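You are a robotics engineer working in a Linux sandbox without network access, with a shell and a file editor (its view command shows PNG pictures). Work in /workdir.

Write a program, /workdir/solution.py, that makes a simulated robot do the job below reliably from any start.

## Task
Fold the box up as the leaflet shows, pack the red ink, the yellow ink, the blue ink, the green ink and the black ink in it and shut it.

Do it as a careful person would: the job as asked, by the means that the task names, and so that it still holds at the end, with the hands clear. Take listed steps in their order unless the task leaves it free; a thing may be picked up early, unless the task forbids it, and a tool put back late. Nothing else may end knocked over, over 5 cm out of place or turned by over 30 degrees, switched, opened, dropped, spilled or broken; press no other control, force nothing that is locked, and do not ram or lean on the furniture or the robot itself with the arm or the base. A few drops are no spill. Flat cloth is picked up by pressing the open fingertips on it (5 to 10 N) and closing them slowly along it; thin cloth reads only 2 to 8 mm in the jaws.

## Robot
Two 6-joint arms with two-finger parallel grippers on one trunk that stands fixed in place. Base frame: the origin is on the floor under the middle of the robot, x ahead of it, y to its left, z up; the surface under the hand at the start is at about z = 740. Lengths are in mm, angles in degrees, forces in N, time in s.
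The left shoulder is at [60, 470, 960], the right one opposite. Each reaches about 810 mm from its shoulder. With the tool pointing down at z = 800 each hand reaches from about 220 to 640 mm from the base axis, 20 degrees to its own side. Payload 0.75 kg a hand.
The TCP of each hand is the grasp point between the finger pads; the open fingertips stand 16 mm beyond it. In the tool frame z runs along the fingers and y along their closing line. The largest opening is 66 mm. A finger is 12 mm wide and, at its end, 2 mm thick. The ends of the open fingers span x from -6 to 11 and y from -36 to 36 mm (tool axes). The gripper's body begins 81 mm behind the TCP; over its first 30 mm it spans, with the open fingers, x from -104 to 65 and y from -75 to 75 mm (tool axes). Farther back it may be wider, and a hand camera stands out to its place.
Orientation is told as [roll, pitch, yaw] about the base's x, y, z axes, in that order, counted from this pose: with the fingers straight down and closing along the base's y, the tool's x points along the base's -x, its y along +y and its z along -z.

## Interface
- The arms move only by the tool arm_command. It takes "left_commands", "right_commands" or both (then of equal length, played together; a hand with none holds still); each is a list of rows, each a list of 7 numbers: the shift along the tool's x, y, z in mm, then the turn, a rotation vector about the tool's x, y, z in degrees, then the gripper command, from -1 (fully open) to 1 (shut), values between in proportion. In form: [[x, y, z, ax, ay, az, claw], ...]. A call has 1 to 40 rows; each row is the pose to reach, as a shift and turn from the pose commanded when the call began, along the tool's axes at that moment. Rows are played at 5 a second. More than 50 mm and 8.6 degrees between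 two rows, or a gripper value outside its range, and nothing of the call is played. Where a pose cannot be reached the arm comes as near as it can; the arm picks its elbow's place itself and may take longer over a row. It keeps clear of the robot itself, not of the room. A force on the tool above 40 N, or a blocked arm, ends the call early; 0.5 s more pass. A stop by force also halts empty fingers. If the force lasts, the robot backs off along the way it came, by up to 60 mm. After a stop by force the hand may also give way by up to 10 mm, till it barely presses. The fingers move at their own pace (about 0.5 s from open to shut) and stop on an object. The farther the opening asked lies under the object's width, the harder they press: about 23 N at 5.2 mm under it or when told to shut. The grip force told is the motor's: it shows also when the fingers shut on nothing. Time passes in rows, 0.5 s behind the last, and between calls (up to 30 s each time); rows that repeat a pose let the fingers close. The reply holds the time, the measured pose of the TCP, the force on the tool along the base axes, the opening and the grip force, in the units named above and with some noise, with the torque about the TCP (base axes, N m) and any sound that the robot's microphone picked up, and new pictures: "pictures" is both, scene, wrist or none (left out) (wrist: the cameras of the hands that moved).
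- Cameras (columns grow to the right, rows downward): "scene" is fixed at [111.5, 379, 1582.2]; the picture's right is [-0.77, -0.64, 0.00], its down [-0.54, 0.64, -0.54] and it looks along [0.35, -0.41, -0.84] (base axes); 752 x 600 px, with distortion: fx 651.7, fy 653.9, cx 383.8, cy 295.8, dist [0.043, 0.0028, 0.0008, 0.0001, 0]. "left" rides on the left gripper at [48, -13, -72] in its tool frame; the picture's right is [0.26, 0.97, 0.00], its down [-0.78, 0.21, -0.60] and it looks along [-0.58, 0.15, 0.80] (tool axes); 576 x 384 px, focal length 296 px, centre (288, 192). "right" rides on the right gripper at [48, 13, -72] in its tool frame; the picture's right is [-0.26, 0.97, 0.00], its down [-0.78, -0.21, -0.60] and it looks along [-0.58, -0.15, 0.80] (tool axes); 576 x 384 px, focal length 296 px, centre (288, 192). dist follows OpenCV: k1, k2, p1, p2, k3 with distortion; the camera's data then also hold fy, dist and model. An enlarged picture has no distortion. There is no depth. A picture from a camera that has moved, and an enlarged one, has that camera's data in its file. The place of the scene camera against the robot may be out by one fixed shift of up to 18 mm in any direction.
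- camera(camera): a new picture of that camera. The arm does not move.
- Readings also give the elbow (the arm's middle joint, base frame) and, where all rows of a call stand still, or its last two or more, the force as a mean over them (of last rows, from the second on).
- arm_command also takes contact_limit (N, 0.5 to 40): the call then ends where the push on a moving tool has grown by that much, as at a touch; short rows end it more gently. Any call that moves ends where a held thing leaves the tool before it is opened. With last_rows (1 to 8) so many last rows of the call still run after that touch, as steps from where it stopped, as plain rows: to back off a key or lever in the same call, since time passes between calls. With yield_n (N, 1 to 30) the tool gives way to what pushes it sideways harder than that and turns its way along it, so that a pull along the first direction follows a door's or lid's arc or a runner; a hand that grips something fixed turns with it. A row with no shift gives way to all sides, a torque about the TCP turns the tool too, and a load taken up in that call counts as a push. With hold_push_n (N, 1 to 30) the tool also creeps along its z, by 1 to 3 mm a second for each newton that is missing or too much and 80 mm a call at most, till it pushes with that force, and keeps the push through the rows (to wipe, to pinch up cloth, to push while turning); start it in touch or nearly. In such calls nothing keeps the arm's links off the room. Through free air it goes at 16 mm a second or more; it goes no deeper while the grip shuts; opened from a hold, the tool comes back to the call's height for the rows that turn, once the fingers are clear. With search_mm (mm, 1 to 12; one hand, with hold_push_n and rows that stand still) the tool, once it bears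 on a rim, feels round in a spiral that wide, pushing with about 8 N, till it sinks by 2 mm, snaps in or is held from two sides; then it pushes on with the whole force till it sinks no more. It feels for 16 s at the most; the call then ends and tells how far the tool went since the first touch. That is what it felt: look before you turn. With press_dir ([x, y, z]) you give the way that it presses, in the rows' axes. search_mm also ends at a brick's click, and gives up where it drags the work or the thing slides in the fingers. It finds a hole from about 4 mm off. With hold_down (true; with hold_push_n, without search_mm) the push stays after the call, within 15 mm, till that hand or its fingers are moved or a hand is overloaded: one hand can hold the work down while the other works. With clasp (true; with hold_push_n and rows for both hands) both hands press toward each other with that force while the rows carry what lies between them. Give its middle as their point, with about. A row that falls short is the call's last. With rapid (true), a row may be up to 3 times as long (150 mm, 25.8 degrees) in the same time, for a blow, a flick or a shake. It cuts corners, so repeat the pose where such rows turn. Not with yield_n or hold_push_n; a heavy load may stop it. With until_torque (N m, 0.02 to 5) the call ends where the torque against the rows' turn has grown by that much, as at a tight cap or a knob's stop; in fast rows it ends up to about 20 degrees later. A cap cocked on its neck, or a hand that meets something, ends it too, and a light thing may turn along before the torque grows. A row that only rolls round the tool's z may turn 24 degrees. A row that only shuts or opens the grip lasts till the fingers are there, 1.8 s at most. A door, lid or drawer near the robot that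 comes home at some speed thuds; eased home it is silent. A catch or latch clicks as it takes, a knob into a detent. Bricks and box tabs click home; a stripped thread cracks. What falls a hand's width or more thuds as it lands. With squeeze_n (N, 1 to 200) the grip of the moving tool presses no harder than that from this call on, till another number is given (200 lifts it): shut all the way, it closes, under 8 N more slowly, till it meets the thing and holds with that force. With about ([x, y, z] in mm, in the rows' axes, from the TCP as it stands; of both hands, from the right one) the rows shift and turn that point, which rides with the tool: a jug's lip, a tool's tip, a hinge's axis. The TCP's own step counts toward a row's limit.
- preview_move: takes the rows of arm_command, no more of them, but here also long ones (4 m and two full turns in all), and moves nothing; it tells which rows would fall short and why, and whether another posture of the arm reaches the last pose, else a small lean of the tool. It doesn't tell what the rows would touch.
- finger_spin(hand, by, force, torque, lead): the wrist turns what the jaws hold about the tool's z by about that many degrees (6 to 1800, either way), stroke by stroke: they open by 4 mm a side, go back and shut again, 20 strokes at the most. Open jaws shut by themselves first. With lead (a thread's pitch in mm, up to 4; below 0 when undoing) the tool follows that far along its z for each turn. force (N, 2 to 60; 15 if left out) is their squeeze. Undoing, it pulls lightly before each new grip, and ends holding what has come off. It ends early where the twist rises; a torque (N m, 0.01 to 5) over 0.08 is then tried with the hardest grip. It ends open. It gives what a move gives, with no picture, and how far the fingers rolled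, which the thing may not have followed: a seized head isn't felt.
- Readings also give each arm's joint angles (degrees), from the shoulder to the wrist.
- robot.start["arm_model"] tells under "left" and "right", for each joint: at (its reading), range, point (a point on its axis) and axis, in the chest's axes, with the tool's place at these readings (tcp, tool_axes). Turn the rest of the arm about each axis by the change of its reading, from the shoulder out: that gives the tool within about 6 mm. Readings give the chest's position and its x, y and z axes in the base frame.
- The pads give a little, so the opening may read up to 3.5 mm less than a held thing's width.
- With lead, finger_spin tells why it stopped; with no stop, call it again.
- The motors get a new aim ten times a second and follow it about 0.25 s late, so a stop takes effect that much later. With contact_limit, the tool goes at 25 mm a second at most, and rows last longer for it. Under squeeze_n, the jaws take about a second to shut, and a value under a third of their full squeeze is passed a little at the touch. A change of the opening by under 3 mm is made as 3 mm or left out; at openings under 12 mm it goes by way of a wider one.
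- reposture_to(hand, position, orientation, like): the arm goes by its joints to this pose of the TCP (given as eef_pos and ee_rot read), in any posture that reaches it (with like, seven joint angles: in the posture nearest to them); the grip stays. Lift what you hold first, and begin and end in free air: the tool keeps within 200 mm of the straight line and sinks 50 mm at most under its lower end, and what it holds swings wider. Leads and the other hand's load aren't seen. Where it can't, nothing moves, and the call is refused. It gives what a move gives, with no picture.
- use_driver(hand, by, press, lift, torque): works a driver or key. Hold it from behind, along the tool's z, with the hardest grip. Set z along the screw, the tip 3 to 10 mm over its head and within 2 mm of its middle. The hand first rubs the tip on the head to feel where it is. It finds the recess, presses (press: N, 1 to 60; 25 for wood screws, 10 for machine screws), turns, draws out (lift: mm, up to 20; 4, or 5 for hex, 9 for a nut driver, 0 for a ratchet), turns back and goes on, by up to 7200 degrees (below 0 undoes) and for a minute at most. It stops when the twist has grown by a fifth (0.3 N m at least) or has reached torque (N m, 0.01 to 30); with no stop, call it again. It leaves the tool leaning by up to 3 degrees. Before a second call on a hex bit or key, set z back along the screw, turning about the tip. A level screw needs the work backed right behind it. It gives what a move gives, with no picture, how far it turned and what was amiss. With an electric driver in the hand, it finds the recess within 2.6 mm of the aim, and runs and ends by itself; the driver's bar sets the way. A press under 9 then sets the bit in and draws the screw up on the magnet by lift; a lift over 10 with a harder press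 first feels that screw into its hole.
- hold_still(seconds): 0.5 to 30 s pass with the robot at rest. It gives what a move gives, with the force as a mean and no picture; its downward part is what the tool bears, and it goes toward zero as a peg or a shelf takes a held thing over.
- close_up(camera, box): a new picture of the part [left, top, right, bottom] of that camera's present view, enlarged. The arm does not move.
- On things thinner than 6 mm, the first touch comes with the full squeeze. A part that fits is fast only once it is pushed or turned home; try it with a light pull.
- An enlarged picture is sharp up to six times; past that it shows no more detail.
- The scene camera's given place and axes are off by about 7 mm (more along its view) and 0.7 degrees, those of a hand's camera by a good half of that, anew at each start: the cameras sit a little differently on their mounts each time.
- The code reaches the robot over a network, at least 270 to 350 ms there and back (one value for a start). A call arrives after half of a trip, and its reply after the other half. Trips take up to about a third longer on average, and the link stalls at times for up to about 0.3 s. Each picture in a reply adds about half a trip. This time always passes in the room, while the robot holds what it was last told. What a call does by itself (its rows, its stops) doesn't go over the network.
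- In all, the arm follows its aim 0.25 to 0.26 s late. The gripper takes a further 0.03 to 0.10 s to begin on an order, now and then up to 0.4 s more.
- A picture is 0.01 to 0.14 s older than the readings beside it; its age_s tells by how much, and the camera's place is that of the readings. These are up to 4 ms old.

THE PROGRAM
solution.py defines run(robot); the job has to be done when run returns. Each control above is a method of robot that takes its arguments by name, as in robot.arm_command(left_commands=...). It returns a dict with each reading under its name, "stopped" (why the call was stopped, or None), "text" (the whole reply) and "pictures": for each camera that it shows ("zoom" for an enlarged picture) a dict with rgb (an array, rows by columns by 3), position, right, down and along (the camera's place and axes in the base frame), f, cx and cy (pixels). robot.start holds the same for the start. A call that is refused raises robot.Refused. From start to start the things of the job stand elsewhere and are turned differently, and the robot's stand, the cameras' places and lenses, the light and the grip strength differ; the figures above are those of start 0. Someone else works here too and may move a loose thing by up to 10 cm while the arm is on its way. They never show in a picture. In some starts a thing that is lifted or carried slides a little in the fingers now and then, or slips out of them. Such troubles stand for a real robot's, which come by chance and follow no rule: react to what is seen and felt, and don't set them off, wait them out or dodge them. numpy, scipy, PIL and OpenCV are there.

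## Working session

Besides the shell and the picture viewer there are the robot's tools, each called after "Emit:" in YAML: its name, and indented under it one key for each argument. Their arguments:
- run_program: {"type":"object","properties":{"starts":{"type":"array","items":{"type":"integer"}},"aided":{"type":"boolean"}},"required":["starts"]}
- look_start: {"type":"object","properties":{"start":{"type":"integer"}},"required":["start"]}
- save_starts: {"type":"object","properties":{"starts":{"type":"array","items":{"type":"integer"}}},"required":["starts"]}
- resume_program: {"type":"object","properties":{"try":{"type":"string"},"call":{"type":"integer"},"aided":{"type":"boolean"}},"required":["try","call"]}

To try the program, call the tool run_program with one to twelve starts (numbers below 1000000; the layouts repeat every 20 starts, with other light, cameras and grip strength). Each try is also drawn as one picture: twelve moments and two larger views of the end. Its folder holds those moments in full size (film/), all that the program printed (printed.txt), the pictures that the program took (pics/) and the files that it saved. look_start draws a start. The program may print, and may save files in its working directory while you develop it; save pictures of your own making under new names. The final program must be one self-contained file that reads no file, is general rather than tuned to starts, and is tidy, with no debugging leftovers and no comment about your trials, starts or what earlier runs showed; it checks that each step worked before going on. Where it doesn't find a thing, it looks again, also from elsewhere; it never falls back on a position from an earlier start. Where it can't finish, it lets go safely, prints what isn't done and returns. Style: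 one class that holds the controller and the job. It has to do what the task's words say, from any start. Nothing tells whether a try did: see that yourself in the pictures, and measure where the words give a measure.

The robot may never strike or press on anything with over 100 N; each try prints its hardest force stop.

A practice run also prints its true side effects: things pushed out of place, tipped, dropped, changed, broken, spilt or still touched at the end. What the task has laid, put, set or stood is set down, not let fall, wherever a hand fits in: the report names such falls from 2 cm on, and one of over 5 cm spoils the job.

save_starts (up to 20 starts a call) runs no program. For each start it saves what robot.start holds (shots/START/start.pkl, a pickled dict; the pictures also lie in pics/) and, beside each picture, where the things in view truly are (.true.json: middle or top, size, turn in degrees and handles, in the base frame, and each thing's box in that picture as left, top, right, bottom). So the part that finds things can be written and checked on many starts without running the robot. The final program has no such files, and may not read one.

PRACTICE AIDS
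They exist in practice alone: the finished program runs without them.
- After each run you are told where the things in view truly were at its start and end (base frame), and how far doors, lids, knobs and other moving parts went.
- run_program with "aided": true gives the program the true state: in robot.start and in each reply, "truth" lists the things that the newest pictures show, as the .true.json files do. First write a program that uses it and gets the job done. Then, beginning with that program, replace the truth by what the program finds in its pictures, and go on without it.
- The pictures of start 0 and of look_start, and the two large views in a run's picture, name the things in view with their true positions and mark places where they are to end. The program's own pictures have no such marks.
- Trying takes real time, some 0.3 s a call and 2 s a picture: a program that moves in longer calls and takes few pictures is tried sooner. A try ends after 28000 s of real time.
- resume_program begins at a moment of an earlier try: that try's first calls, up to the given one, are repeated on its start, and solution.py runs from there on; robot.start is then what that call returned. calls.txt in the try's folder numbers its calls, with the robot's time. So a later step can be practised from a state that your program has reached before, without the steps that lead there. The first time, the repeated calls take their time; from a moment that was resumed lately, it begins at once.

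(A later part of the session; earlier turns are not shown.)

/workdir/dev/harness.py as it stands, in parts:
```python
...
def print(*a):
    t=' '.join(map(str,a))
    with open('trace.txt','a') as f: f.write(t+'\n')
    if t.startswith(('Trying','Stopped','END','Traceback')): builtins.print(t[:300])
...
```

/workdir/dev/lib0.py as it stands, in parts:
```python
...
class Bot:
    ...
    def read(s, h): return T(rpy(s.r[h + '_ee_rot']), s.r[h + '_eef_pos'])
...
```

Emit:
run_program:
  starts: [218,221,222,223,226,228,229,232,234,237,238,240]

```text
start 218: the program ran to its end; ended at 1339 s after 677 calls; force stops 0; side effects: none; picture: runs/080_start218/film.png
truly, at the start (base frame, mm): box middle [467.0, -172.0, 741.0], turned -176.0 degrees; red ink middle [310.0, 20.0, 750.0], turned 36.0 degrees; box inside top [467.0, -174.0, 743.0], turned -176.0 degrees; yellow ink middle [587.0, 37.0, 750.0], turned -153.0 degrees; blue ink middle [462.0, 80.0, 750.0], turned -41.0 degrees; green ink middle [410.0, 166.0, 750.0], turned 78.0 degrees; black ink middle [319.0, 94.0, 750.0], turned 93.0 degrees; box right front ear middle [346.0, -82.0, 741.0], turned to -0.0 degrees (shut 90.0, open 0.0); box right side middle [352.0, -180.0, 741.0], turned to 0.0 degrees (shut 90.0, open 0.0); box front wall middle [461.0, -77.0, 741.0], turned to -0.0 degrees (shut 90.0, open 0.0); box right back ear middle [358.0, -275.0, 741.0], turned to 0.0 degrees (shut 90.0, open 0.0); box wall top middle [459.0, -49.0, 741.0], turned to -0.0 degrees (shut 90.0, open 0.0); box inner wall middle [458.0, -22.0, 741.0], turned to 0.0 degrees (shut 90.0, open 0.0); box back wall middle [474.0, -268.0, 741.0], turned to -0.0 degrees (shut 90.0, open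 0.0); box right lid wing middle [375.0, -368.0, 741.0], turned to 0.0 degrees (shut 90.0, open 0.0); box left front ear middle [576.0, -67.0, 741.0], turned to -0.0 degrees (shut 90.0, open 0.0)
truly, at the end (base frame, mm): box middle [367.0, -77.0, 741.0], turned -179.0 degrees; box inside top [367.0, -78.0, 743.0], turned -179.0 degrees; box back wall middle [369.0, -149.0, 766.0], turned to 87.5 degrees (shut 90.0, open 0.0); box right back ear middle [304.0, -146.0, 766.0], turned to 89.4 degrees (shut 90.0, open 0.0); box left back ear middle [433.0, -144.0, 766.0], turned to 89.4 degrees (shut 90.0, open 0.0); box lid middle [368.0, -84.0, 788.0], turned to 94.1 degrees (shut 90.0, open 0.0); box right lid wing middle [280.0, -83.0, 769.0], turned to 87.8 degrees (shut 90.0, open 0.0); box right side middle [276.0, -78.0, 766.0], turned to 89.6 degrees (shut 90.0, open 0.0); box left lid wing middle [455.0, -80.0, 769.0], turned to 88.3 degrees (shut 90.0, open 0.0); box left side middle [459.0, -75.0, 766.0], turned to 89.6 degrees (shut 90.0, open 0.0)
truly, parts that move: box right front ear turns from 90 (shut) to 0 (open) degrees: -0 at the start, -10.6 to 143 on the way, 89.6 at the end; box right side turns from 90 (shut) to 0 (open) degrees: 0 at the start, 0 to 139.6 on the way, 89.6 at the end; box front wall turns from 90 (shut) to 0 (open) degrees: -0 at the start, -0.1 to 90.5 on the way, 89.5 at the end; box right back ear turns from 90 (shut) to 0 (open) degrees: 0 at the start, -10.6 to 150.8 on the way, 89.4 at the end; box wall top turns from 90 (shut) to 0 (open) degrees: -0 at the start, -0.3 to 97.9 on the way, 81 at the end; box inner wall turns from 90 (shut) to 0 (open) degrees: 0 at the start, 0 to 109.3 on the way, 98.1 at the end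; box back wall turns from 90 (shut) to 0 (open) degrees: -0 at the start, -0.6 to 90.5 on the way, 87.5 at the end; box right lid wing turns from 90 (shut) to 0 (open) degrees: 0 at the start, 0 to 145.9 on the way, 87.8 at the end

start 221: the program ran to its end; ended at 1384 s after 717 calls; force stops 0; side effects: none; picture: runs/080_start221/film.png
truly, at the start (base frame, mm): box middle [423.0, -106.0, 741.0], turned 172.0 degrees; red ink middle [642.0, 124.0, 750.0], turned 53.0 degrees; box inside top [423.0, -108.0, 743.0], turned 172.0 degrees; yellow ink middle [303.0, 217.0, 750.0], turned -44.0 degrees; blue ink middle [568.0, 130.0, 750.0], turned -56.0 degrees; green ink middle [318.0, 143.0, 750.0], turned 23.0 degrees; black ink middle [478.0, 125.0, 750.0], turned 89.0 degrees; box back wall middle [410.0, -201.0, 741.0], turned to -0.0 degrees (shut 90.0, open 0.0); box right side middle [308.0, -90.0, 741.0], turned to 0.0 degrees (shut 90.0, open 0.0); box right back ear middle [295.0, -185.0, 741.0], turned to 0.0 degrees (shut 90.0, open 0.0); box front wall middle [436.0, -12.0, 741.0], turned to -0.0 degrees (shut 90.0, open 0.0); box left side middle [537.0, -122.0, 741.0], turned to 0.0 degrees (shut 90.0, open 0.0); box lid middle [397.0, -291.0, 741.0], turned to -0.0 degrees (shut 90.0, open 0.0); box right front ear middle [322.0, 6.0, 741.0], turned to -0.0 degrees (shut 90.0, open 0.0); box left back ear middle [524.0, -217.0, 741.0], turned to 0.0 degrees (shut 90.0, open 0.0); box wall top middle [440.0, 16.0, 741.0], turned to -0.0 degrees (shut 90.0, open 0.0)
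truly, at the end (base frame, mm): box middle [350.0, -85.0, 741.0], turned -179.0 degrees; box inside top [350.0, -86.0, 743.0], turned -179.0 degrees; box back wall middle [351.0, -157.0, 766.0], turned to 87.7 degrees (shut 90.0, open 0.0); box right back ear middle [286.0, -154.0, 766.0], turned to 89.9 degrees (shut 90.0, open 0.0); box left back ear middle [415.0, -152.0, 766.0], turned to 89.9 degrees (shut 90.0, open 0.0); box lid middle [350.0, -92.0, 787.0], turned to 94.4 degrees (shut 90.0, open 0.0); box right lid wing middle [262.0, -91.0, 769.0], turned to 87.8 degrees (shut 90.0, open 0.0); box right side middle [258.0, -86.0, 766.0], turned to 89.6 degrees (shut 90.0, open 0.0); box left lid wing middle [437.0, -88.0, 769.0], turned to 88.4 degrees (shut 90.0, open 0.0); box left side middle [441.0, -83.0, 766.0], turned to 89.6 degrees (shut 90.0, open 0.0)
truly, parts that move: box back wall turns from 90 (shut) to 0 (open) degrees: -0 at the start, -0.7 to 90.5 on the way, 87.7 at the end; box right side turns from 90 (shut) to 0 (open) degrees: 0 at the start, 0 to 138.7 on the way, 89.6 at the end; box right back ear turns from 90 (shut) to 0 (open) degrees: 0 at the start, -8.5 to 151.6 on the way, 89.9 at the end; box front wall turns from 90 (shut) to 0 (open) degrees: -0 at the start, -0.2 to 90.5 on the way, 89.5 at the end; box left side turns from 90 (shut) to 0 (open) degrees: 0 at the start, 0 to 137.5 on the way, 89.6 at the end; box lid turns from 90 (shut) to 0 (open) degrees: -0 at the start, -13.1 to 94.4 on the way, 94.4 at the end; box right front ear turns from 90 (shut) to 0 (open) degrees: -0 at the start, -8.6 to 143.8 on the way, 89.6 at the end; box left back ear turns from 90 (shut) to 0 (open) degrees: 0 at the start, -6.5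 to 153.8 on the way, 89.9 at the end
Trying to pack the green ink: the green ink was missed

start 222: the program ran to its end; ended at 1360 s after 727 calls; force stops 0; side effects: none; picture: runs/080_start222/film.png
truly, at the start (base frame, mm): box middle [392.0, -171.0, 741.0], turned 162.0 degrees; red ink middle [358.0, 139.0, 750.0], turned 42.0 degrees; box inside top [391.0, -173.0, 743.0], turned 162.0 degrees; yellow ink middle [516.0, 154.0, 750.0], turned -8.0 degrees; blue ink middle [479.0, 48.0, 750.0], turned -102.0 degrees; green ink middle [444.0, 155.0, 750.0], turned -45.0 degrees; black ink middle [304.0, 40.0, 750.0], turned 70.0 degrees; box right side middle [282.0, -135.0, 741.0], turned to 0.0 degrees (shut 90.0, open 0.0); box right front ear middle [313.0, -42.0, 741.0], turned to -0.0 degrees (shut 90.0, open 0.0); box right back ear middle [252.0, -225.0, 741.0], turned to 0.0 degrees (shut 90.0, open 0.0); box front wall middle [422.0, -80.0, 741.0], turned to -0.0 degrees (shut 90.0, open 0.0); box back wall middle [362.0, -262.0, 741.0], turned to -0.0 degrees (shut 90.0, open 0.0); box wall top middle [431.0, -54.0, 741.0], turned to -0.0 degrees (shut 90.0, open 0.0); box inner wall middle [439.0, -29.0, 741.0], turned to -0.0 degrees (shut 90.0, open 0.0); box left side middle [502.0, -208.0, 741.0], turned to 0.0 degrees (shut 90.0, open 0.0); box right lid wing middle [232.0, -317.0, 741.0], turned to 0.0 degrees (shut 90.0, open 0.0)
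truly, at the end (base frame, mm): box middle [371.0, -70.0, 741.0], turned -178.0 degrees; box inside top [371.0, -72.0, 743.0], turned -178.0 degrees; box back wall middle [373.0, -142.0, 766.0], turned to 87.5 degrees (shut 90.0, open 0.0); box right back ear middle [308.0, -140.0, 766.0], turned to 89.6 degrees (shut 90.0, open 0.0); box left back ear middle [437.0, -136.0, 766.0], turned to 89.6 degrees (shut 90.0, open 0.0); box lid middle [371.0, -77.0, 787.0], turned to 94.6 degrees (shut 90.0, open 0.0); box right lid wing middle [283.0, -77.0, 769.0], turned to 87.8 degrees (shut 90.0, open 0.0); box right side middle [279.0, -72.0, 766.0], turned to 89.6 degrees (shut 90.0, open 0.0)
truly, parts that move: box right side turns from 90 (shut) to 0 (open) degrees: 0 at the start, 0 to 139.8 on the way, 89.6 at the end; box right front ear turns from 90 (shut) to 0 (open) degrees: -0 at the start, -10.9 to 142.6 on the way, 89.6 at the end; box right back ear turns from 90 (shut) to 0 (open) degrees: 0 at the start, -10.9 to 152.1 on the way, 89.6 at the end; box front wall turns from 90 (shut) to 0 (open) degrees: -0 at the start, -0.3 to 90.5 on the way, 89.5 at the end; box back wall turns from 90 (shut) to 0 (open) degrees: -0 at the start, -0.7 to 90.5 on the way, 87.5 at the end; box wall top turns from 90 (shut) to 0 (open) degrees: -0 at the start, -1.2 to 93.4 on the way, 81.1 at the end; box inner wall turns from 90 (shut) to 0 (open) degrees: -0 at the start, -0.9 to 108.7 on the way, 98 at the end; box left side turns from 90 (shut) to 0 (open) degrees: 0 at the start, 0 to 137.8 on the way, 89.6 at the end

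start 223: the program ran to its end; ended at 1502 s after 785 calls; force stops 0; side effects: none; picture: runs/080_start223/film.png
truly, at the start (base frame, mm): box middle [431.0, -184.0, 741.0], turned -163.0 degrees; red ink middle [371.0, 74.0, 750.0], turned 139.0 degrees; box inside top [432.0, -186.0, 743.0], turned -163.0 degrees; yellow ink middle [386.0, 175.0, 750.0], turned -137.0 degrees; blue ink middle [466.0, 150.0, 750.0], turned -139.0 degrees; green ink middle [492.0, 45.0, 750.0], turned -49.0 degrees; black ink middle [607.0, 144.0, 750.0], turned 89.0 degrees; box right front ear middle [292.0, -124.0, 741.0], turned to -0.0 degrees (shut 90.0, open 0.0); box inner wall middle [387.0, -40.0, 741.0], turned to 0.0 degrees (shut 90.0, open 0.0); box wall top middle [395.0, -66.0, 741.0], turned to -0.0 degrees (shut 90.0, open 0.0); box front wall middle [403.0, -92.0, 741.0], turned to -0.0 degrees (shut 90.0, open 0.0); box right side middle [321.0, -218.0, 741.0], turned to 0.0 degrees (shut 90.0, open 0.0); box left front ear middle [513.0, -57.0, 741.0], turned to -0.0 degrees (shut 90.0, open 0.0); box right back ear middle [349.0, -309.0, 741.0], turned to 0.0 degrees (shut 90.0, open 0.0); box back wall middle [459.0, -276.0, 741.0], turned to -0.0 degrees (shut 90.0, open 0.0); box left side middle [542.0, -150.0, 741.0], turned to 0.0 degrees (shut 90.0, open 0.0)
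truly, at the end (base frame, mm): box middle [375.0, -69.0, 741.0], turned -178.0 degrees; box inside top [375.0, -71.0, 743.0], turned -178.0 degrees; box back wall middle [378.0, -142.0, 766.0], turned to 87.4 degrees (shut 90.0, open 0.0); box right back ear middle [313.0, -140.0, 766.0], turned to 89.4 degrees (shut 90.0, open 0.0); box lid middle [376.0, -76.0, 788.0], turned to 93.9 degrees (shut 90.0, open 0.0); box right lid wing middle [288.0, -77.0, 770.0], turned to 87.8 degrees (shut 90.0, open 0.0); box right side middle [284.0, -73.0, 766.0], turned to 89.7 degrees (shut 90.0, open 0.0)
truly, parts that move: box right front ear turns from 90 (shut) to 0 (open) degrees: -0 at the start, -6 to 142.3 on the way, 89.6 at the end; box inner wall turns from 90 (shut) to 0 (open) degrees: 0 at the start, 0 to 106.9 on the way, 97.8 at the end; box wall top turns from 90 (shut) to 0 (open) degrees: -0 at the start, -0.4 to 97.5 on the way, 81.2 at the end; box front wall turns from 90 (shut) to 0 (open) degrees: -0 at the start, -0.1 to 90.5 on the way, 89.5 at the end; box right side turns from 90 (shut) to 0 (open) degrees: 0 at the start, 0 to 137.4 on the way, 89.7 at the end; box left front ear turns from 90 (shut) to 0 (open) degrees: -0 at the start, -5.4 to 144.5 on the way, 89.6 at the end; box right back ear turns from 90 (shut) to 0 (open) degrees: 0 at the start, -6 to 151.8 on the way, 89.4 at the end; box back wall turns from 90 (shut) to 0 (open) degrees: -0 at the start, -0.5 to 90.5 on the way, 87.4 at the end

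start 226: the program ran to its end; ended at 1249 s after 656 calls; force stops 0; side effects: none; picture: runs/080_start226/film.png
truly, at the start (base frame, mm): box middle [356.0, -140.0, 741.0], turned 168.0 degrees; red ink middle [507.0, 65.0, 750.0], turned 126.0 degrees; box inside top [356.0, -142.0, 743.0], turned 168.0 degrees; yellow ink middle [404.0, 86.0, 750.0], turned 109.0 degrees; blue ink middle [452.0, 201.0, 750.0], turned 168.0 degrees; green ink middle [271.0, 125.0, 750.0], turned 111.0 degrees; black ink middle [572.0, 141.0, 750.0], turned 136.0 degrees; box right front ear middle [263.0, -22.0, 741.0], turned to -0.0 degrees (shut 90.0, open 0.0); box right side middle [243.0, -117.0, 741.0], turned to 0.0 degrees (shut 90.0, open 0.0); box front wall middle [375.0, -47.0, 741.0], turned to -0.0 degrees (shut 90.0, open 0.0); box wall top middle [381.0, -20.0, 741.0], turned to -0.0 degrees (shut 90.0, open 0.0); box inner wall middle [386.0, 7.0, 741.0], turned to 0.0 degrees (shut 90.0, open 0.0); box right back ear middle [224.0, -210.0, 741.0], turned to 0.0 degrees (shut 90.0, open 0.0); box back wall middle [336.0, -234.0, 741.0], turned to -0.0 degrees (shut 90.0, open 0.0); box left front ear middle [489.0, -68.0, 741.0], turned to -0.0 degrees (shut 90.0, open 0.0); box left side middle [469.0, -164.0, 741.0], turned to 0.0 degrees (shut 90.0, open 0.0)
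truly, at the end (base frame, mm): box middle [365.0, -76.0, 741.0], turned 179.0 degrees; box inside top [365.0, -78.0, 743.0], turned 179.0 degrees; box back wall middle [364.0, -149.0, 766.0], turned to 87.5 degrees (shut 90.0, open 0.0); box right back ear middle [299.0, -144.0, 766.0], turned to 89.6 degrees (shut 90.0, open 0.0); box lid middle [365.0, -83.0, 787.0], turned to 95.0 degrees (shut 90.0, open 0.0); box right lid wing middle [277.0, -80.0, 768.0], turned to 87.8 degrees (shut 90.0, open 0.0); box right side middle [273.0, -75.0, 766.0], turned to 89.7 degrees (shut 90.0, open 0.0); box left lid wing middle [452.0, -82.0, 768.0], turned to 87.8 degrees (shut 90.0, open 0.0); box left side middle [456.0, -77.0, 766.0], turned to 89.7 degrees (shut 90.0, open 0.0)
truly, parts that move: box right front ear turns from 90 (shut) to 0 (open) degrees: -0 at the start, -10.9 to 141.3 on the way, 89.6 at the end; box right side turns from 90 (shut) to 0 (open) degrees: 0 at the start, 0 to 139.7 on the way, 89.7 at the end; box front wall turns from 90 (shut) to 0 (open) degrees: -0 at the start, -0.1 to 90.5 on the way, 89.5 at the end; box wall top turns from 90 (shut) to 0 (open) degrees: -0 at the start, -0.7 to 97.5 on the way, 81.8 at the end; box inner wall turns from 90 (shut) to 0 (open) degrees: 0 at the start, -0.4 to 109.5 on the way, 97.3 at the end; box right back ear turns from 90 (shut) to 0 (open) degrees: 0 at the start, -10.8 to 153.6 on the way, 89.6 at the end; box back wall turns from 90 (shut) to 0 (open) degrees: -0 at the start, -0.7 to 90.5 on the way, 87.5 at the end; box left front ear turns from 90 (shut) to 0 (open) degrees: -0 at the start, -4.5 to 143.8 on the way, 89.6 at the end

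start 228: the program ran to its end; ended at 1339 s after 694 calls; force stops 0; side effects: none; picture: runs/080_start228/film.png
truly, at the start (base frame, mm): box middle [389.0, -165.0, 741.0], turned -176.0 degrees; red ink middle [306.0, 88.0, 750.0], turned 9.0 degrees; box inside top [389.0, -166.0, 743.0], turned -176.0 degrees; yellow ink middle [335.0, 188.0, 750.0], turned -163.0 degrees; blue ink middle [508.0, 15.0, 750.0], turned -100.0 degrees; green ink middle [540.0, 88.0, 750.0], turned 174.0 degrees; black ink middle [483.0, 190.0, 750.0], turned -65.0 degrees; box right front ear middle [267.0, -75.0, 741.0], turned to -0.0 degrees (shut 90.0, open 0.0); box right side middle [273.0, -173.0, 741.0], turned to 0.0 degrees (shut 90.0, open 0.0); box front wall middle [382.0, -69.0, 741.0], turned to -0.0 degrees (shut 90.0, open 0.0); box wall top middle [380.0, -42.0, 741.0], turned to -0.0 degrees (shut 90.0, open 0.0); box inner wall middle [379.0, -15.0, 741.0], turned to 0.0 degrees (shut 90.0, open 0.0); box right back ear middle [280.0, -268.0, 741.0], turned to 0.0 degrees (shut 90.0, open 0.0); box back wall middle [395.0, -260.0, 741.0], turned to -0.0 degrees (shut 90.0, open 0.0); box left front ear middle [497.0, -60.0, 741.0], turned to -0.0 degrees (shut 90.0, open 0.0); box left side middle [504.0, -157.0, 741.0], turned to 0.0 degrees (shut 90.0, open 0.0)
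truly, at the end (base frame, mm): box middle [354.0, -78.0, 741.0], turned -179.0 degrees; box inside top [355.0, -79.0, 743.0], turned -179.0 degrees; box back wall middle [355.0, -150.0, 766.0], turned to 87.5 degrees (shut 90.0, open 0.0); box right back ear middle [291.0, -147.0, 766.0], turned to 89.6 degrees (shut 90.0, open 0.0); box left back ear middle [420.0, -145.0, 766.0], turned to 89.6 degrees (shut 90.0, open 0.0); box lid middle [355.0, -85.0, 787.0], turned to 94.5 degrees (shut 90.0, open 0.0); box right lid wing middle [267.0, -83.0, 769.0], turned to 87.8 degrees (shut 90.0, open 0.0); box right side middle [263.0, -78.0, 766.0], turned to 89.6 degrees (shut 90.0, open 0.0); box left lid wing middle [442.0, -81.0, 769.0], turned to 87.9 degrees (shut 90.0, open 0.0); box left side middle [446.0, -77.0, 766.0], turned to 89.6 degrees (shut 90.0, open 0.0)
truly, parts that move: box right front ear turns from 90 (shut) to 0 (open) degrees: -0 at the start, -10.4 to 142.4 on the way, 89.6 at the end; box right side turns from 90 (shut) to 0 (open) degrees: 0 at the start, 0 to 139.5 on the way, 89.6 at the end; box front wall turns from 90 (shut) to 0 (open) degrees: -0 at the start, -0.1 to 90.5 on the way, 89.5 at the end; box wall top turns from 90 (shut) to 0 (open) degrees: -0 at the start, -0.3 to 94.7 on the way, 79.3 at the end; box inner wall turns from 90 (shut) to 0 (open) degrees: 0 at the start, 0 to 110.2 on the way, 99.7 at the end; box right back ear turns from 90 (shut) to 0 (open) degrees: 0 at the start, -10.4 to 152.1 on the way, 89.6 at the end; box back wall turns from 90 (shut) to 0 (open) degrees: -0 at the start, -0.5 to 90.5 on the way, 87.5 at the end; box left front ear turns from 90 (shut) to 0 (open) degrees: -0 at the start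, -5.1 to 145.9 on the way, 89.6 at the end

start 229: the program ran to its end; ended at 1378 s after 712 calls; force stops 0; side effects: none; picture: runs/080_start229/film.png
truly, at the start (base frame, mm): box middle [436.0, -200.0, 741.0], turned -164.0 degrees; red ink middle [318.0, 92.0, 750.0], turned -92.0 degrees; box inside top [437.0, -201.0, 743.0], turned -164.0 degrees; yellow ink middle [375.0, 18.0, 750.0], turned -112.0 degrees; blue ink middle [501.0, 179.0, 750.0], turned -119.0 degrees; green ink middle [392.0, 104.0, 750.0], turned -10.0 degrees; black ink middle [520.0, 98.0, 750.0], turned -48.0 degrees; box front wall middle [410.0, -107.0, 741.0], turned to -0.0 degrees (shut 90.0, open 0.0); box right side middle [325.0, -231.0, 741.0], turned to 0.0 degrees (shut 90.0, open 0.0); box wall top middle [403.0, -81.0, 741.0], turned to -0.0 degrees (shut 90.0, open 0.0); box right front ear middle [299.0, -137.0, 741.0], turned to -0.0 degrees (shut 90.0, open 0.0); box inner wall middle [396.0, -55.0, 741.0], turned to 0.0 degrees (shut 90.0, open 0.0); box back wall middle [462.0, -292.0, 741.0], turned to -0.0 degrees (shut 90.0, open 0.0); box right back ear middle [351.0, -323.0, 741.0], turned to 0.0 degrees (shut 90.0, open 0.0); box left side middle [548.0, -168.0, 741.0], turned to 0.0 degrees (shut 90.0, open 0.0); box left front ear middle [521.0, -75.0, 741.0], turned to -0.0 degrees (shut 90.0, open 0.0)
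truly, at the end (base frame, mm): box middle [368.0, -82.0, 741.0], turned -179.0 degrees; box back wall middle [369.0, -155.0, 766.0], turned to 87.6 degrees (shut 90.0, open 0.0); box right back ear middle [304.0, -151.0, 766.0], turned to 89.6 degrees (shut 90.0, open 0.0); box lid middle [368.0, -89.0, 786.0], turned to 95.2 degrees (shut 90.0, open 0.0); box right lid wing middle [280.0, -88.0, 768.0], turned to 87.8 degrees (shut 90.0, open 0.0); box right side middle [276.0, -83.0, 766.0], turned to 89.7 degrees (shut 90.0, open 0.0); box left lid wing middle [456.0, -86.0, 768.0], turned to 87.8 degrees (shut 90.0, open 0.0); box left side middle [460.0, -81.0, 766.0], turned to 89.7 degrees (shut 90.0, open 0.0)
truly, parts that move: box front wall turns from 90 (shut) to 0 (open) degrees: -0 at the start, -0.2 to 90.5 on the way, 89.5 at the end; box right side turns from 90 (shut) to 0 (open) degrees: 0 at the start, 0 to 138.9 on the way, 89.7 at the end; box wall top turns from 90 (shut) to 0 (open) degrees: -0 at the start, -1.2 to 97.5 on the way, 81.9 at the end; box right front ear turns from 90 (shut) to 0 (open) degrees: -0 at the start, -9 to 140.3 on the way, 89.6 at the end; box inner wall turns from 90 (shut) to 0 (open) degrees: 0 at the start, -0.8 to 108.6 on the way, 97.2 at the end; box back wall turns from 90 (shut) to 0 (open) degrees: -0 at the start, -0.8 to 90.5 on the way, 87.6 at the end; box right back ear turns from 90 (shut) to 0 (open) degrees: 0 at the start, -9 to 150.1 on the way, 89.6 at the end; box left side turns from 90 (shut) to 0 (open) degrees: 0 at the start, 0 to 136.3 on the way, 89.7 at the end

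start 232: the program ran to its end; ended at 1350 s after 719 calls; force stops 0; side effects: none; picture: runs/080_start232/film.png
truly, at the start (base frame, mm): box middle [410.0, -172.0, 741.0], turned 166.0 degrees; red ink middle [271.0, 24.0, 750.0], turned -178.0 degrees; box inside top [409.0, -174.0, 743.0], turned 166.0 degrees; yellow ink middle [565.0, 95.0, 750.0], turned -107.0 degrees; blue ink middle [279.0, 118.0, 750.0], turned 151.0 degrees; green ink middle [289.0, 195.0, 750.0], turned -119.0 degrees; black ink middle [390.0, 164.0, 750.0], turned -66.0 degrees; box right side middle [298.0, -144.0, 741.0], turned to 0.0 degrees (shut 90.0, open 0.0); box right front ear middle [321.0, -50.0, 741.0], turned to -0.0 degrees (shut 90.0, open 0.0); box front wall middle [433.0, -80.0, 741.0], turned to -0.0 degrees (shut 90.0, open 0.0); box wall top middle [440.0, -53.0, 741.0], turned to -0.0 degrees (shut 90.0, open 0.0); box right back ear middle [275.0, -237.0, 741.0], turned to 0.0 degrees (shut 90.0, open 0.0); box inner wall middle [446.0, -27.0, 741.0], turned to 0.0 degrees (shut 90.0, open 0.0); box back wall middle [387.0, -265.0, 741.0], turned to -0.0 degrees (shut 90.0, open 0.0); box left side middle [522.0, -201.0, 741.0], turned to 0.0 degrees (shut 90.0, open 0.0); box left front ear middle [546.0, -106.0, 741.0], turned to -0.0 degrees (shut 90.0, open 0.0)
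truly, at the end (base frame, mm): box middle [366.0, -75.0, 741.0], turned -180.0 degrees; box inside top [366.0, -76.0, 743.0], turned -180.0 degrees; box back wall middle [366.0, -147.0, 766.0], turned to 87.5 degrees (shut 90.0, open 0.0); box right back ear middle [301.0, -143.0, 766.0], turned to 89.6 degrees (shut 90.0, open 0.0); box left back ear middle [431.0, -143.0, 766.0], turned to 89.6 degrees (shut 90.0, open 0.0); box lid middle [366.0, -82.0, 787.0], turned to 94.6 degrees (shut 90.0, open 0.0); box right lid wing middle [278.0, -80.0, 769.0], turned to 87.8 degrees (shut 90.0, open 0.0); box right side middle [274.0, -75.0, 766.0], turned to 89.6 degrees (shut 90.0, open 0.0); box left lid wing middle [453.0, -79.0, 769.0], turned to 88.6 degrees (shut 90.0, open 0.0)
truly, parts that move: box right side turns from 90 (shut) to 0 (open) degrees: 0 at the start, 0 to 140.2 on the way, 89.6 at the end; box right front ear turns from 90 (shut) to 0 (open) degrees: -0 at the start, -11.8 to 141.3 on the way, 89.6 at the end; box front wall turns from 90 (shut) to 0 (open) degrees: -0 at the start, -0.1 to 90.5 on the way, 89.5 at the end; box wall top turns from 90 (shut) to 0 (open) degrees: -0 at the start, -0.3 to 95.3 on the way, 80 at the end; box right back ear turns from 90 (shut) to 0 (open) degrees: 0 at the start, -11.8 to 153.3 on the way, 89.6 at the end; box inner wall turns from 90 (shut) to 0 (open) degrees: 0 at the start, -0.1 to 110 on the way, 99 at the end; box back wall turns from 90 (shut) to 0 (open) degrees: -0 at the start, -0.7 to 90.5 on the way, 87.5 at the end; box left side turns from 90 (shut) to 0 (open) degrees: 0 at the start, 0 to 137.3 on the way, 89.6 at the end

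start 234: the program ran to its end; ended at 1464 s after 752 calls; force stops 0; side effects: none; picture: runs/080_start234/film.png
truly, at the start (base frame, mm): box middle [419.0, -255.0, 741.0], turned 160.0 degrees; red ink middle [440.0, 166.0, 750.0], turned 45.0 degrees; box inside top [419.0, -256.0, 743.0], turned 160.0 degrees; yellow ink middle [312.0, 152.0, 750.0], turned -12.0 degrees; blue ink middle [446.0, 59.0, 750.0], turned 54.0 degrees; green ink middle [593.0, 135.0, 750.0], turned 21.0 degrees; black ink middle [333.0, 57.0, 750.0], turned 27.0 degrees; box right front ear middle [345.0, -123.0, 741.0], turned to -0.0 degrees (shut 90.0, open 0.0); box right side middle [311.0, -215.0, 741.0], turned to 0.0 degrees (shut 90.0, open 0.0); box front wall middle [452.0, -165.0, 741.0], turned to -0.0 degrees (shut 90.0, open 0.0); box wall top middle [462.0, -139.0, 741.0], turned to -0.0 degrees (shut 90.0, open 0.0); box inner wall middle [471.0, -114.0, 741.0], turned to -0.0 degrees (shut 90.0, open 0.0); box right back ear middle [278.0, -304.0, 741.0], turned to 0.0 degrees (shut 90.0, open 0.0); box back wall middle [386.0, -345.0, 741.0], turned to -0.0 degrees (shut 90.0, open 0.0); box left front ear middle [561.0, -203.0, 741.0], turned to -0.0 degrees (shut 90.0, open 0.0); box left side middle [528.0, -295.0, 741.0], turned to 0.0 degrees (shut 90.0, open 0.0)
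truly, at the end (base frame, mm): box middle [367.0, -74.0, 741.0], turned -179.0 degrees; box inside top [367.0, -76.0, 743.0], turned -179.0 degrees; box back wall middle [369.0, -147.0, 766.0], turned to 87.5 degrees (shut 90.0, open 0.0); box right back ear middle [304.0, -144.0, 766.0], turned to 89.6 degrees (shut 90.0, open 0.0); box lid middle [368.0, -81.0, 787.0], turned to 94.6 degrees (shut 90.0, open 0.0); box right lid wing middle [280.0, -81.0, 769.0], turned to 87.8 degrees (shut 90.0, open 0.0); box right side middle [276.0, -76.0, 766.0], turned to 89.6 degrees (shut 90.0, open 0.0); box left lid wing middle [455.0, -77.0, 769.0], turned to 87.8 degrees (shut 90.0, open 0.0)
truly, parts that move: box right front ear turns from 90 (shut) to 0 (open) degrees: -0 at the start, -17.3 to 141.1 on the way, 89.6 at the end; box right side turns from 90 (shut) to 0 (open) degrees: 0 at the start, 0 to 142.3 on the way, 89.6 at the end; box front wall turns from 90 (shut) to 0 (open) degrees: -0 at the start, -0.1 to 90.5 on the way, 89.5 at the end; box wall top turns from 90 (shut) to 0 (open) degrees: -0 at the start, -0.3 to 97.6 on the way, 81 at the end; box inner wall turns from 90 (shut) to 0 (open) degrees: -0 at the start, -0 to 109.2 on the way, 98 at the end; box right back ear turns from 90 (shut) to 0 (open) degrees: 0 at the start, -17.3 to 151.9 on the way, 89.6 at the end; box back wall turns from 90 (shut) to 0 (open) degrees: -0 at the start, -0.7 to 90.5 on the way, 87.5 at the end; box left front ear turns from 90 (shut) to 0 (open) degrees: -0 at the start, -7.1 to 143.8 on the way, 89.6 at the end

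start 237: the program ran to its end; ended at 1534 s after 805 calls; force stops 0; side effects: none; picture: runs/080_start237/film.png
truly, at the start (base frame, mm): box middle [410.0, -250.0, 741.0], turned 166.0 degrees; red ink middle [515.0, 45.0, 750.0], turned -5.0 degrees; box inside top [410.0, -251.0, 743.0], turned 166.0 degrees; yellow ink middle [382.0, 56.0, 750.0], turned -14.0 degrees; blue ink middle [594.0, -146.0, 750.0], turned -88.0 degrees; green ink middle [302.0, -16.0, 750.0], turned 153.0 degrees; black ink middle [537.0, -28.0, 750.0], turned -56.0 degrees; box right side middle [298.0, -222.0, 741.0], turned to 0.0 degrees (shut 90.0, open 0.0); box front wall middle [433.0, -157.0, 741.0], turned to -0.0 degrees (shut 90.0, open 0.0); box right front ear middle [321.0, -127.0, 741.0], turned to -0.0 degrees (shut 90.0, open 0.0); box right back ear middle [275.0, -315.0, 741.0], turned to 0.0 degrees (shut 90.0, open 0.0); box back wall middle [387.0, -343.0, 741.0], turned to -0.0 degrees (shut 90.0, open 0.0); box wall top middle [439.0, -130.0, 741.0], turned to -0.0 degrees (shut 90.0, open 0.0); box inner wall middle [446.0, -104.0, 741.0], turned to 0.0 degrees (shut 90.0, open 0.0); box left side middle [522.0, -277.0, 741.0], turned to 0.0 degrees (shut 90.0, open 0.0); box left front ear middle [545.0, -183.0, 741.0], turned to -0.0 degrees (shut 90.0, open 0.0)
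truly, at the end (base frame, mm): box middle [365.0, -74.0, 741.0], turned -178.0 degrees; box back wall middle [367.0, -147.0, 766.0], turned to 87.5 degrees (shut 90.0, open 0.0); box right back ear middle [302.0, -145.0, 766.0], turned to 89.4 degrees (shut 90.0, open 0.0); box left back ear middle [432.0, -141.0, 766.0], turned to 89.4 degrees (shut 90.0, open 0.0); box lid middle [365.0, -81.0, 788.0], turned to 94.2 degrees (shut 90.0, open 0.0); box right lid wing middle [278.0, -81.0, 769.0], turned to 87.8 degrees (shut 90.0, open 0.0); box right side middle [274.0, -77.0, 766.0], turned to 89.6 degrees (shut 90.0, open 0.0); box left lid wing middle [453.0, -77.0, 769.0], turned to 88.4 degrees (shut 90.0, open 0.0); box left side middle [457.0, -72.0, 766.0], turned to 89.6 degrees (shut 90.0, open 0.0); box leaflet middle [734.0, -310.0, 873.0], turned -90.0 degrees
truly, parts that move: box right side turns from 90 (shut) to 0 (open) degrees: 0 at the start, 0 to 139.4 on the way, 89.6 at the end; box front wall turns from 90 (shut) to 0 (open) degrees: -0 at the start, -0.3 to 90.5 on the way, 89.5 at the end; box right front ear turns from 90 (shut) to 0 (open) degrees: -0 at the start, -10.2 to 146.6 on the way, 89.6 at the end; box right back ear turns from 90 (shut) to 0 (open) degrees: 0 at the start, -10.1 to 151.5 on the way, 89.4 at the end; box back wall turns from 90 (shut) to 0 (open) degrees: -0 at the start, -0.7 to 90.5 on the way, 87.5 at the end; box wall top turns from 90 (shut) to 0 (open) degrees: -0 at the start, -0.3 to 97.2 on the way, 81.5 at the end; box inner wall turns from 90 (shut) to 0 (open) degrees: 0 at the start, -0.1 to 109.6 on the way, 97.6 at the end; box left side turns from 90 (shut) to 0 (open) degrees: 0 at the start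, 0 to 138.6 on the way, 89.6 at the end

start 238: the program ran to its end; ended at 1463 s after 728 calls; force stops 0; side effects: none; picture: runs/080_start238/film.png
truly, at the start (base frame, mm): box middle [467.0, -172.0, 741.0], turned -176.0 degrees; red ink middle [310.0, 20.0, 750.0], turned 36.0 degrees; box inside top [468.0, -174.0, 743.0], turned -176.0 degrees; yellow ink middle [587.0, 38.0, 750.0], turned -153.0 degrees; blue ink middle [462.0, 80.0, 750.0], turned -41.0 degrees; green ink middle [410.0, 166.0, 750.0], turned 78.0 degrees; black ink middle [319.0, 94.0, 750.0], turned 93.0 degrees; box back wall middle [474.0, -268.0, 741.0], turned to -0.0 degrees (shut 90.0, open 0.0); box right back ear middle [358.0, -274.0, 741.0], turned to 0.0 degrees (shut 90.0, open 0.0); box right side middle [352.0, -179.0, 741.0], turned to 0.0 degrees (shut 90.0, open 0.0); box lid middle [479.0, -358.0, 741.0], turned to -0.0 degrees (shut 90.0, open 0.0); box right lid wing middle [375.0, -368.0, 741.0], turned to 0.0 degrees (shut 90.0, open 0.0); box left back ear middle [589.0, -259.0, 741.0], turned to 0.0 degrees (shut 90.0, open 0.0); box left side middle [583.0, -164.0, 741.0], turned to 0.0 degrees (shut 90.0, open 0.0); box front wall middle [461.0, -76.0, 741.0], turned to -0.0 degrees (shut 90.0, open 0.0); box left lid wing middle [585.0, -354.0, 741.0], turned to 0.0 degrees (shut 90.0, open 0.0)
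truly, at the end (base frame, mm): box middle [370.0, -69.0, 741.0], turned -179.0 degrees; box inside top [370.0, -71.0, 743.0], turned -179.0 degrees; box back wall middle [372.0, -142.0, 766.0], turned to 87.5 degrees (shut 90.0, open 0.0); box right back ear middle [307.0, -139.0, 766.0], turned to 89.5 degrees (shut 90.0, open 0.0); box lid middle [370.0, -76.0, 786.0], turned to 95.1 degrees (shut 90.0, open 0.0); box right lid wing middle [283.0, -76.0, 768.0], turned to 87.8 degrees (shut 90.0, open 0.0); box right side middle [279.0, -71.0, 766.0], turned to 89.7 degrees (shut 90.0, open 0.0); box left lid wing middle [458.0, -72.0, 768.0], turned to 88.8 degrees (shut 90.0, open 0.0)
truly, parts that move: box back wall turns from 90 (shut) to 0 (open) degrees: -0 at the start, -0.5 to 90.5 on the way, 87.5 at the end; box right back ear turns from 90 (shut) to 0 (open) degrees: 0 at the start, -6.4 to 152.3 on the way, 89.5 at the end; box right side turns from 90 (shut) to 0 (open) degrees: 0 at the start, 0 to 137.6 on the way, 89.7 at the end; box lid turns from 90 (shut) to 0 (open) degrees: -0 at the start, -11.6 to 95.1 on the way, 95.1 at the end; box right lid wing turns from 90 (shut) to 0 (open) degrees: 0 at the start, -0.1 to 144.9 on the way, 87.8 at the end; box left back ear turns from 90 (shut) to 0 (open) degrees: 0 at the start, -6.3 to 153.6 on the way, 89.5 at the end; box left side turns from 90 (shut) to 0 (open) degrees: 0 at the start, 0 to 137.6 on the way, 89.7 at the end; box front wall turns from 90 (shut) to 0 (open) degrees: -0 at the start, -0.1 to 90.5 on the way, 89.5 at the end

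start 240: the program ran to its end; ended at 1331 s after 672 calls; force stops 0; side effects: none; picture: runs/080_start240/film.png
truly, at the start (base frame, mm): box middle [421.0, -100.0, 741.0], turned 155.0 degrees; red ink middle [296.0, 247.0, 750.0], turned -162.0 degrees; box inside top [421.0, -102.0, 743.0], turned 155.0 degrees; yellow ink middle [378.0, 156.0, 750.0], turned 130.0 degrees; blue ink middle [463.0, 159.0, 750.0], turned -46.0 degrees; green ink middle [456.0, 235.0, 750.0], turned 123.0 degrees; black ink middle [619.0, 199.0, 750.0], turned -156.0 degrees; box right side middle [317.0, -51.0, 741.0], turned to 0.0 degrees (shut 90.0, open 0.0); box right back ear middle [276.0, -137.0, 741.0], turned to 0.0 degrees (shut 90.0, open 0.0); box right front ear middle [359.0, 37.0, 741.0], turned to -0.0 degrees (shut 90.0, open 0.0); box back wall middle [380.0, -187.0, 741.0], turned to -0.0 degrees (shut 90.0, open 0.0); box right lid wing middle [245.0, -226.0, 741.0], turned to 0.0 degrees (shut 90.0, open 0.0); box front wall middle [463.0, -14.0, 741.0], turned to -0.0 degrees (shut 90.0, open 0.0); box wall top middle [474.0, 11.0, 741.0], turned to -0.0 degrees (shut 90.0, open 0.0); box inner wall middle [486.0, 35.0, 741.0], turned to -0.0 degrees (shut 90.0, open 0.0); box lid middle [341.0, -269.0, 741.0], turned to -0.0 degrees (shut 90.0, open 0.0)
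truly, at the end (base frame, mm): box middle [371.0, -60.0, 741.0], turned -180.0 degrees; box inside top [371.0, -62.0, 743.0], turned -180.0 degrees; box back wall middle [372.0, -133.0, 766.0], turned to 87.5 degrees (shut 90.0, open 0.0); box right back ear middle [307.0, -129.0, 766.0], turned to 89.6 degrees (shut 90.0, open 0.0); box lid middle [371.0, -67.0, 787.0], turned to 94.6 degrees (shut 90.0, open 0.0); box right lid wing middle [283.0, -66.0, 769.0], turned to 87.8 degrees (shut 90.0, open 0.0); box right side middle [279.0, -61.0, 766.0], turned to 89.6 degrees (shut 90.0, open 0.0)
truly, parts that move: box right side turns from 90 (shut) to 0 (open) degrees: 0 at the start, 0 to 137.9 on the way, 89.6 at the end; box right back ear turns from 90 (shut) to 0 (open) degrees: 0 at the start, -6.9 to 153 on the way, 89.6 at the end; box right front ear turns from 90 (shut) to 0 (open) degrees: -0 at the start, -7 to 142.3 on the way, 89.6 at the end; box back wall turns from 90 (shut) to 0 (open) degrees: -0 at the start, -0.6 to 90.5 on the way, 87.5 at the end; box right lid wing turns from 90 (shut) to 0 (open) degrees: 0 at the start, -0.3 to 144.6 on the way, 87.8 at the end; box front wall turns from 90 (shut) to 0 (open) degrees: -0 at the start, -0.1 to 90.4 on the way, 89.5 at the end; box wall top turns from 90 (shut) to 0 (open) degrees: -0 at the start, -0.3 to 97.6 on the way, 81.3 at the end; box inner wall turns from 90 (shut) to 0 (open) degrees: -0 at the start, -0.1 to 108.7 on the way, 97.7 at the end
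```

```bash
cd /workdir; ls runs | tail -15; wc -l solution.py; python -c "import ast;ast.parse(open('solution.py').read());print('ok')"; grep -n "open(\|truth\|pickle\|imwrite\|np.save\|np.load" solution.py | head -20; grep -n "^class \|^def " solution.py
```

```text
077_start200
078_start200
079_start200
080_start218
080_start221
080_start222
080_start223
080_start226
080_start228
080_start229
080_start232
080_start234
080_start237
080_start238
080_start240
1781 solution.py
ok
55:def unit(v):
60:def turn(axis, degrees):
68:def pose(rotation=None, position=(0, 0, 0)):
76:def shift(x=0.0, y=0.0, z=0.0):
80:def small_pose(v):
85:def hinge(point, axis, degrees):
90:def inverse(m):
94:def apply(m, points):
98:def rotation_vector(r):
102:def blend(a, b, s):
107:def aim(position, along, closing):
114:def heading(azimuth, dip):
120:def facing(azimuth, dip, roll=0.0):
125:def scooping(way, lean, tilt=0.0, twist=0.0, opening=FULL_OPEN):
133:def block(low, high, spacing=8.0):
139:def hand_shape(opening):
147:def clearance(tree, hand_pose, shape, enough):
152:def ramp(value, low, high):
156:def correlation(a, b):
161:def yaw_of(m):
165:def wrap(degrees):
169:class GiveUp(Exception):
173:class OutOfReach(GiveUp):
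177:class Stopped(GiveUp):
192:def edge_points(polygons, spacing, shortest=8.0):
206:def mirrored(half):
210:def side_panels(name, s):
232:def panel_poses(angles):
241:def panel_map():
249:def panel_edges():
264:def moved_by(name):
295:class InkBoxPacker:
1780:def run(robot):
```

View /workdir/runs/080_start240/film.png

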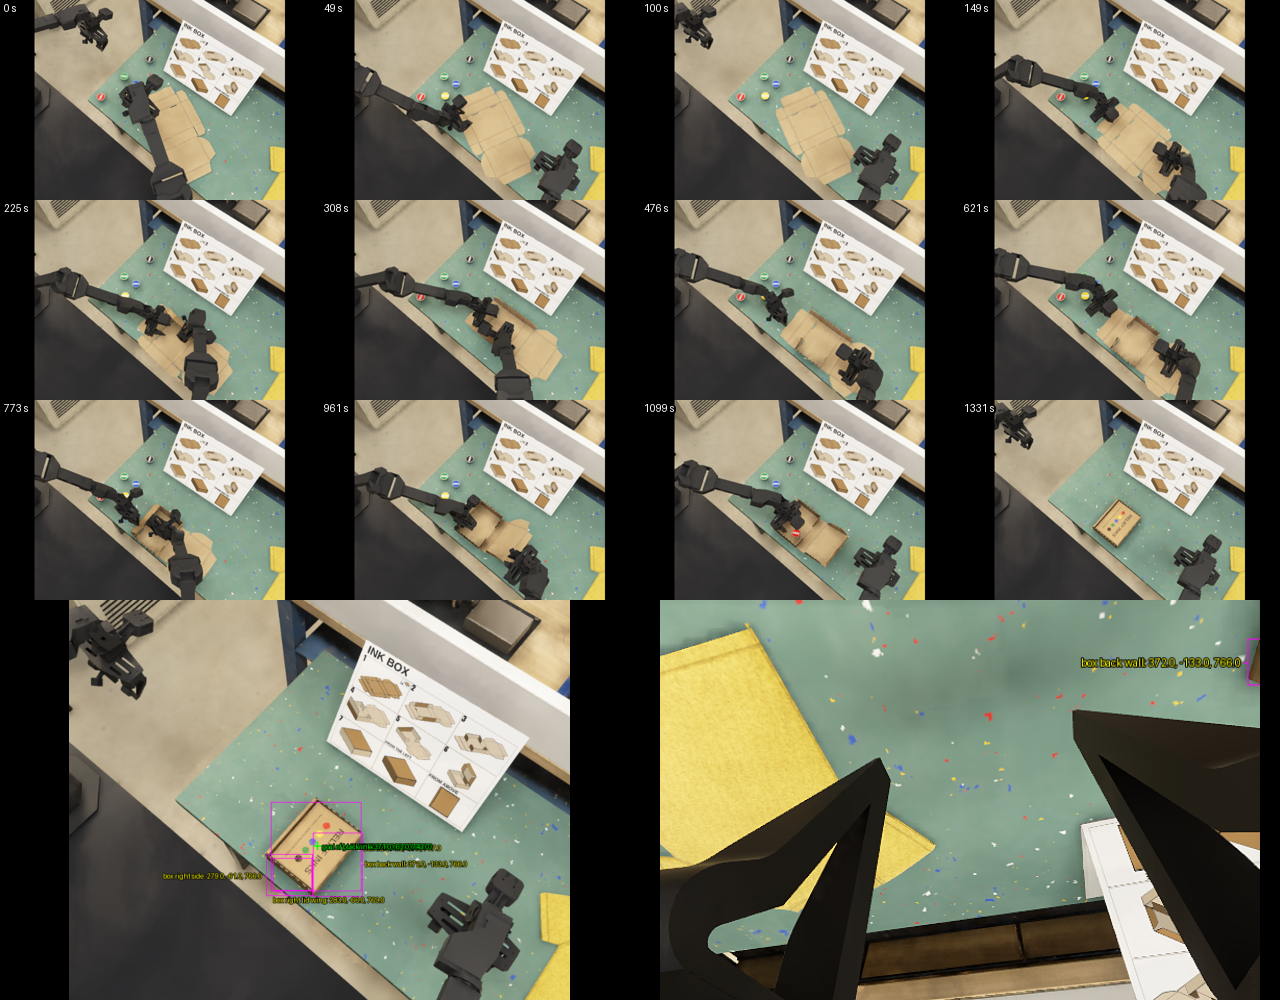

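```bash
cd /workdir; ls runs/080_start240 runs/080_start240/film; ls runs/080_start240/pics | tail -30; for d in runs/080_*; do echo "== $d"; tail -4 $d/printed.txt; done
```

```text
runs/080_start240:
calls.txt
film
film.png
pics
printed.txt
solution.py

runs/080_start240/film:
00_0s.png
01_49s.png
02_100s.png
03_149s.png
04_225s.png
05_308s.png
06_476s.png
07_621s.png
08_773s.png
09_961s.png
10_1099s.png
11_1331s.png
659_left.json
659_left.png
660_zoom.json
660_zoom.png
665_left.json
665_left.png
679_left.json
679_left.png
681_left.json
681_left.png
682_zoom.json
682_zoom.png
689_left.json
689_left.png
690_right.json
690_right.png
691_zoom.json
691_zoom.png
697_left.json
697_left.png
698_right.json
698_right.png
699_zoom.json
699_zoom.png
712_left.json
712_left.png
713_right.json
713_right.png
714_zoom.json
714_zoom.png
== runs/080_start218
== runs/080_start221
Trying to pack the green ink: the green ink was missed
== runs/080_start222
== runs/080_start223
== runs/080_start226
== runs/080_start228
== runs/080_start229
== runs/080_start232
== runs/080_start234
== runs/080_start237
== runs/080_start238
== runs/080_start240
```

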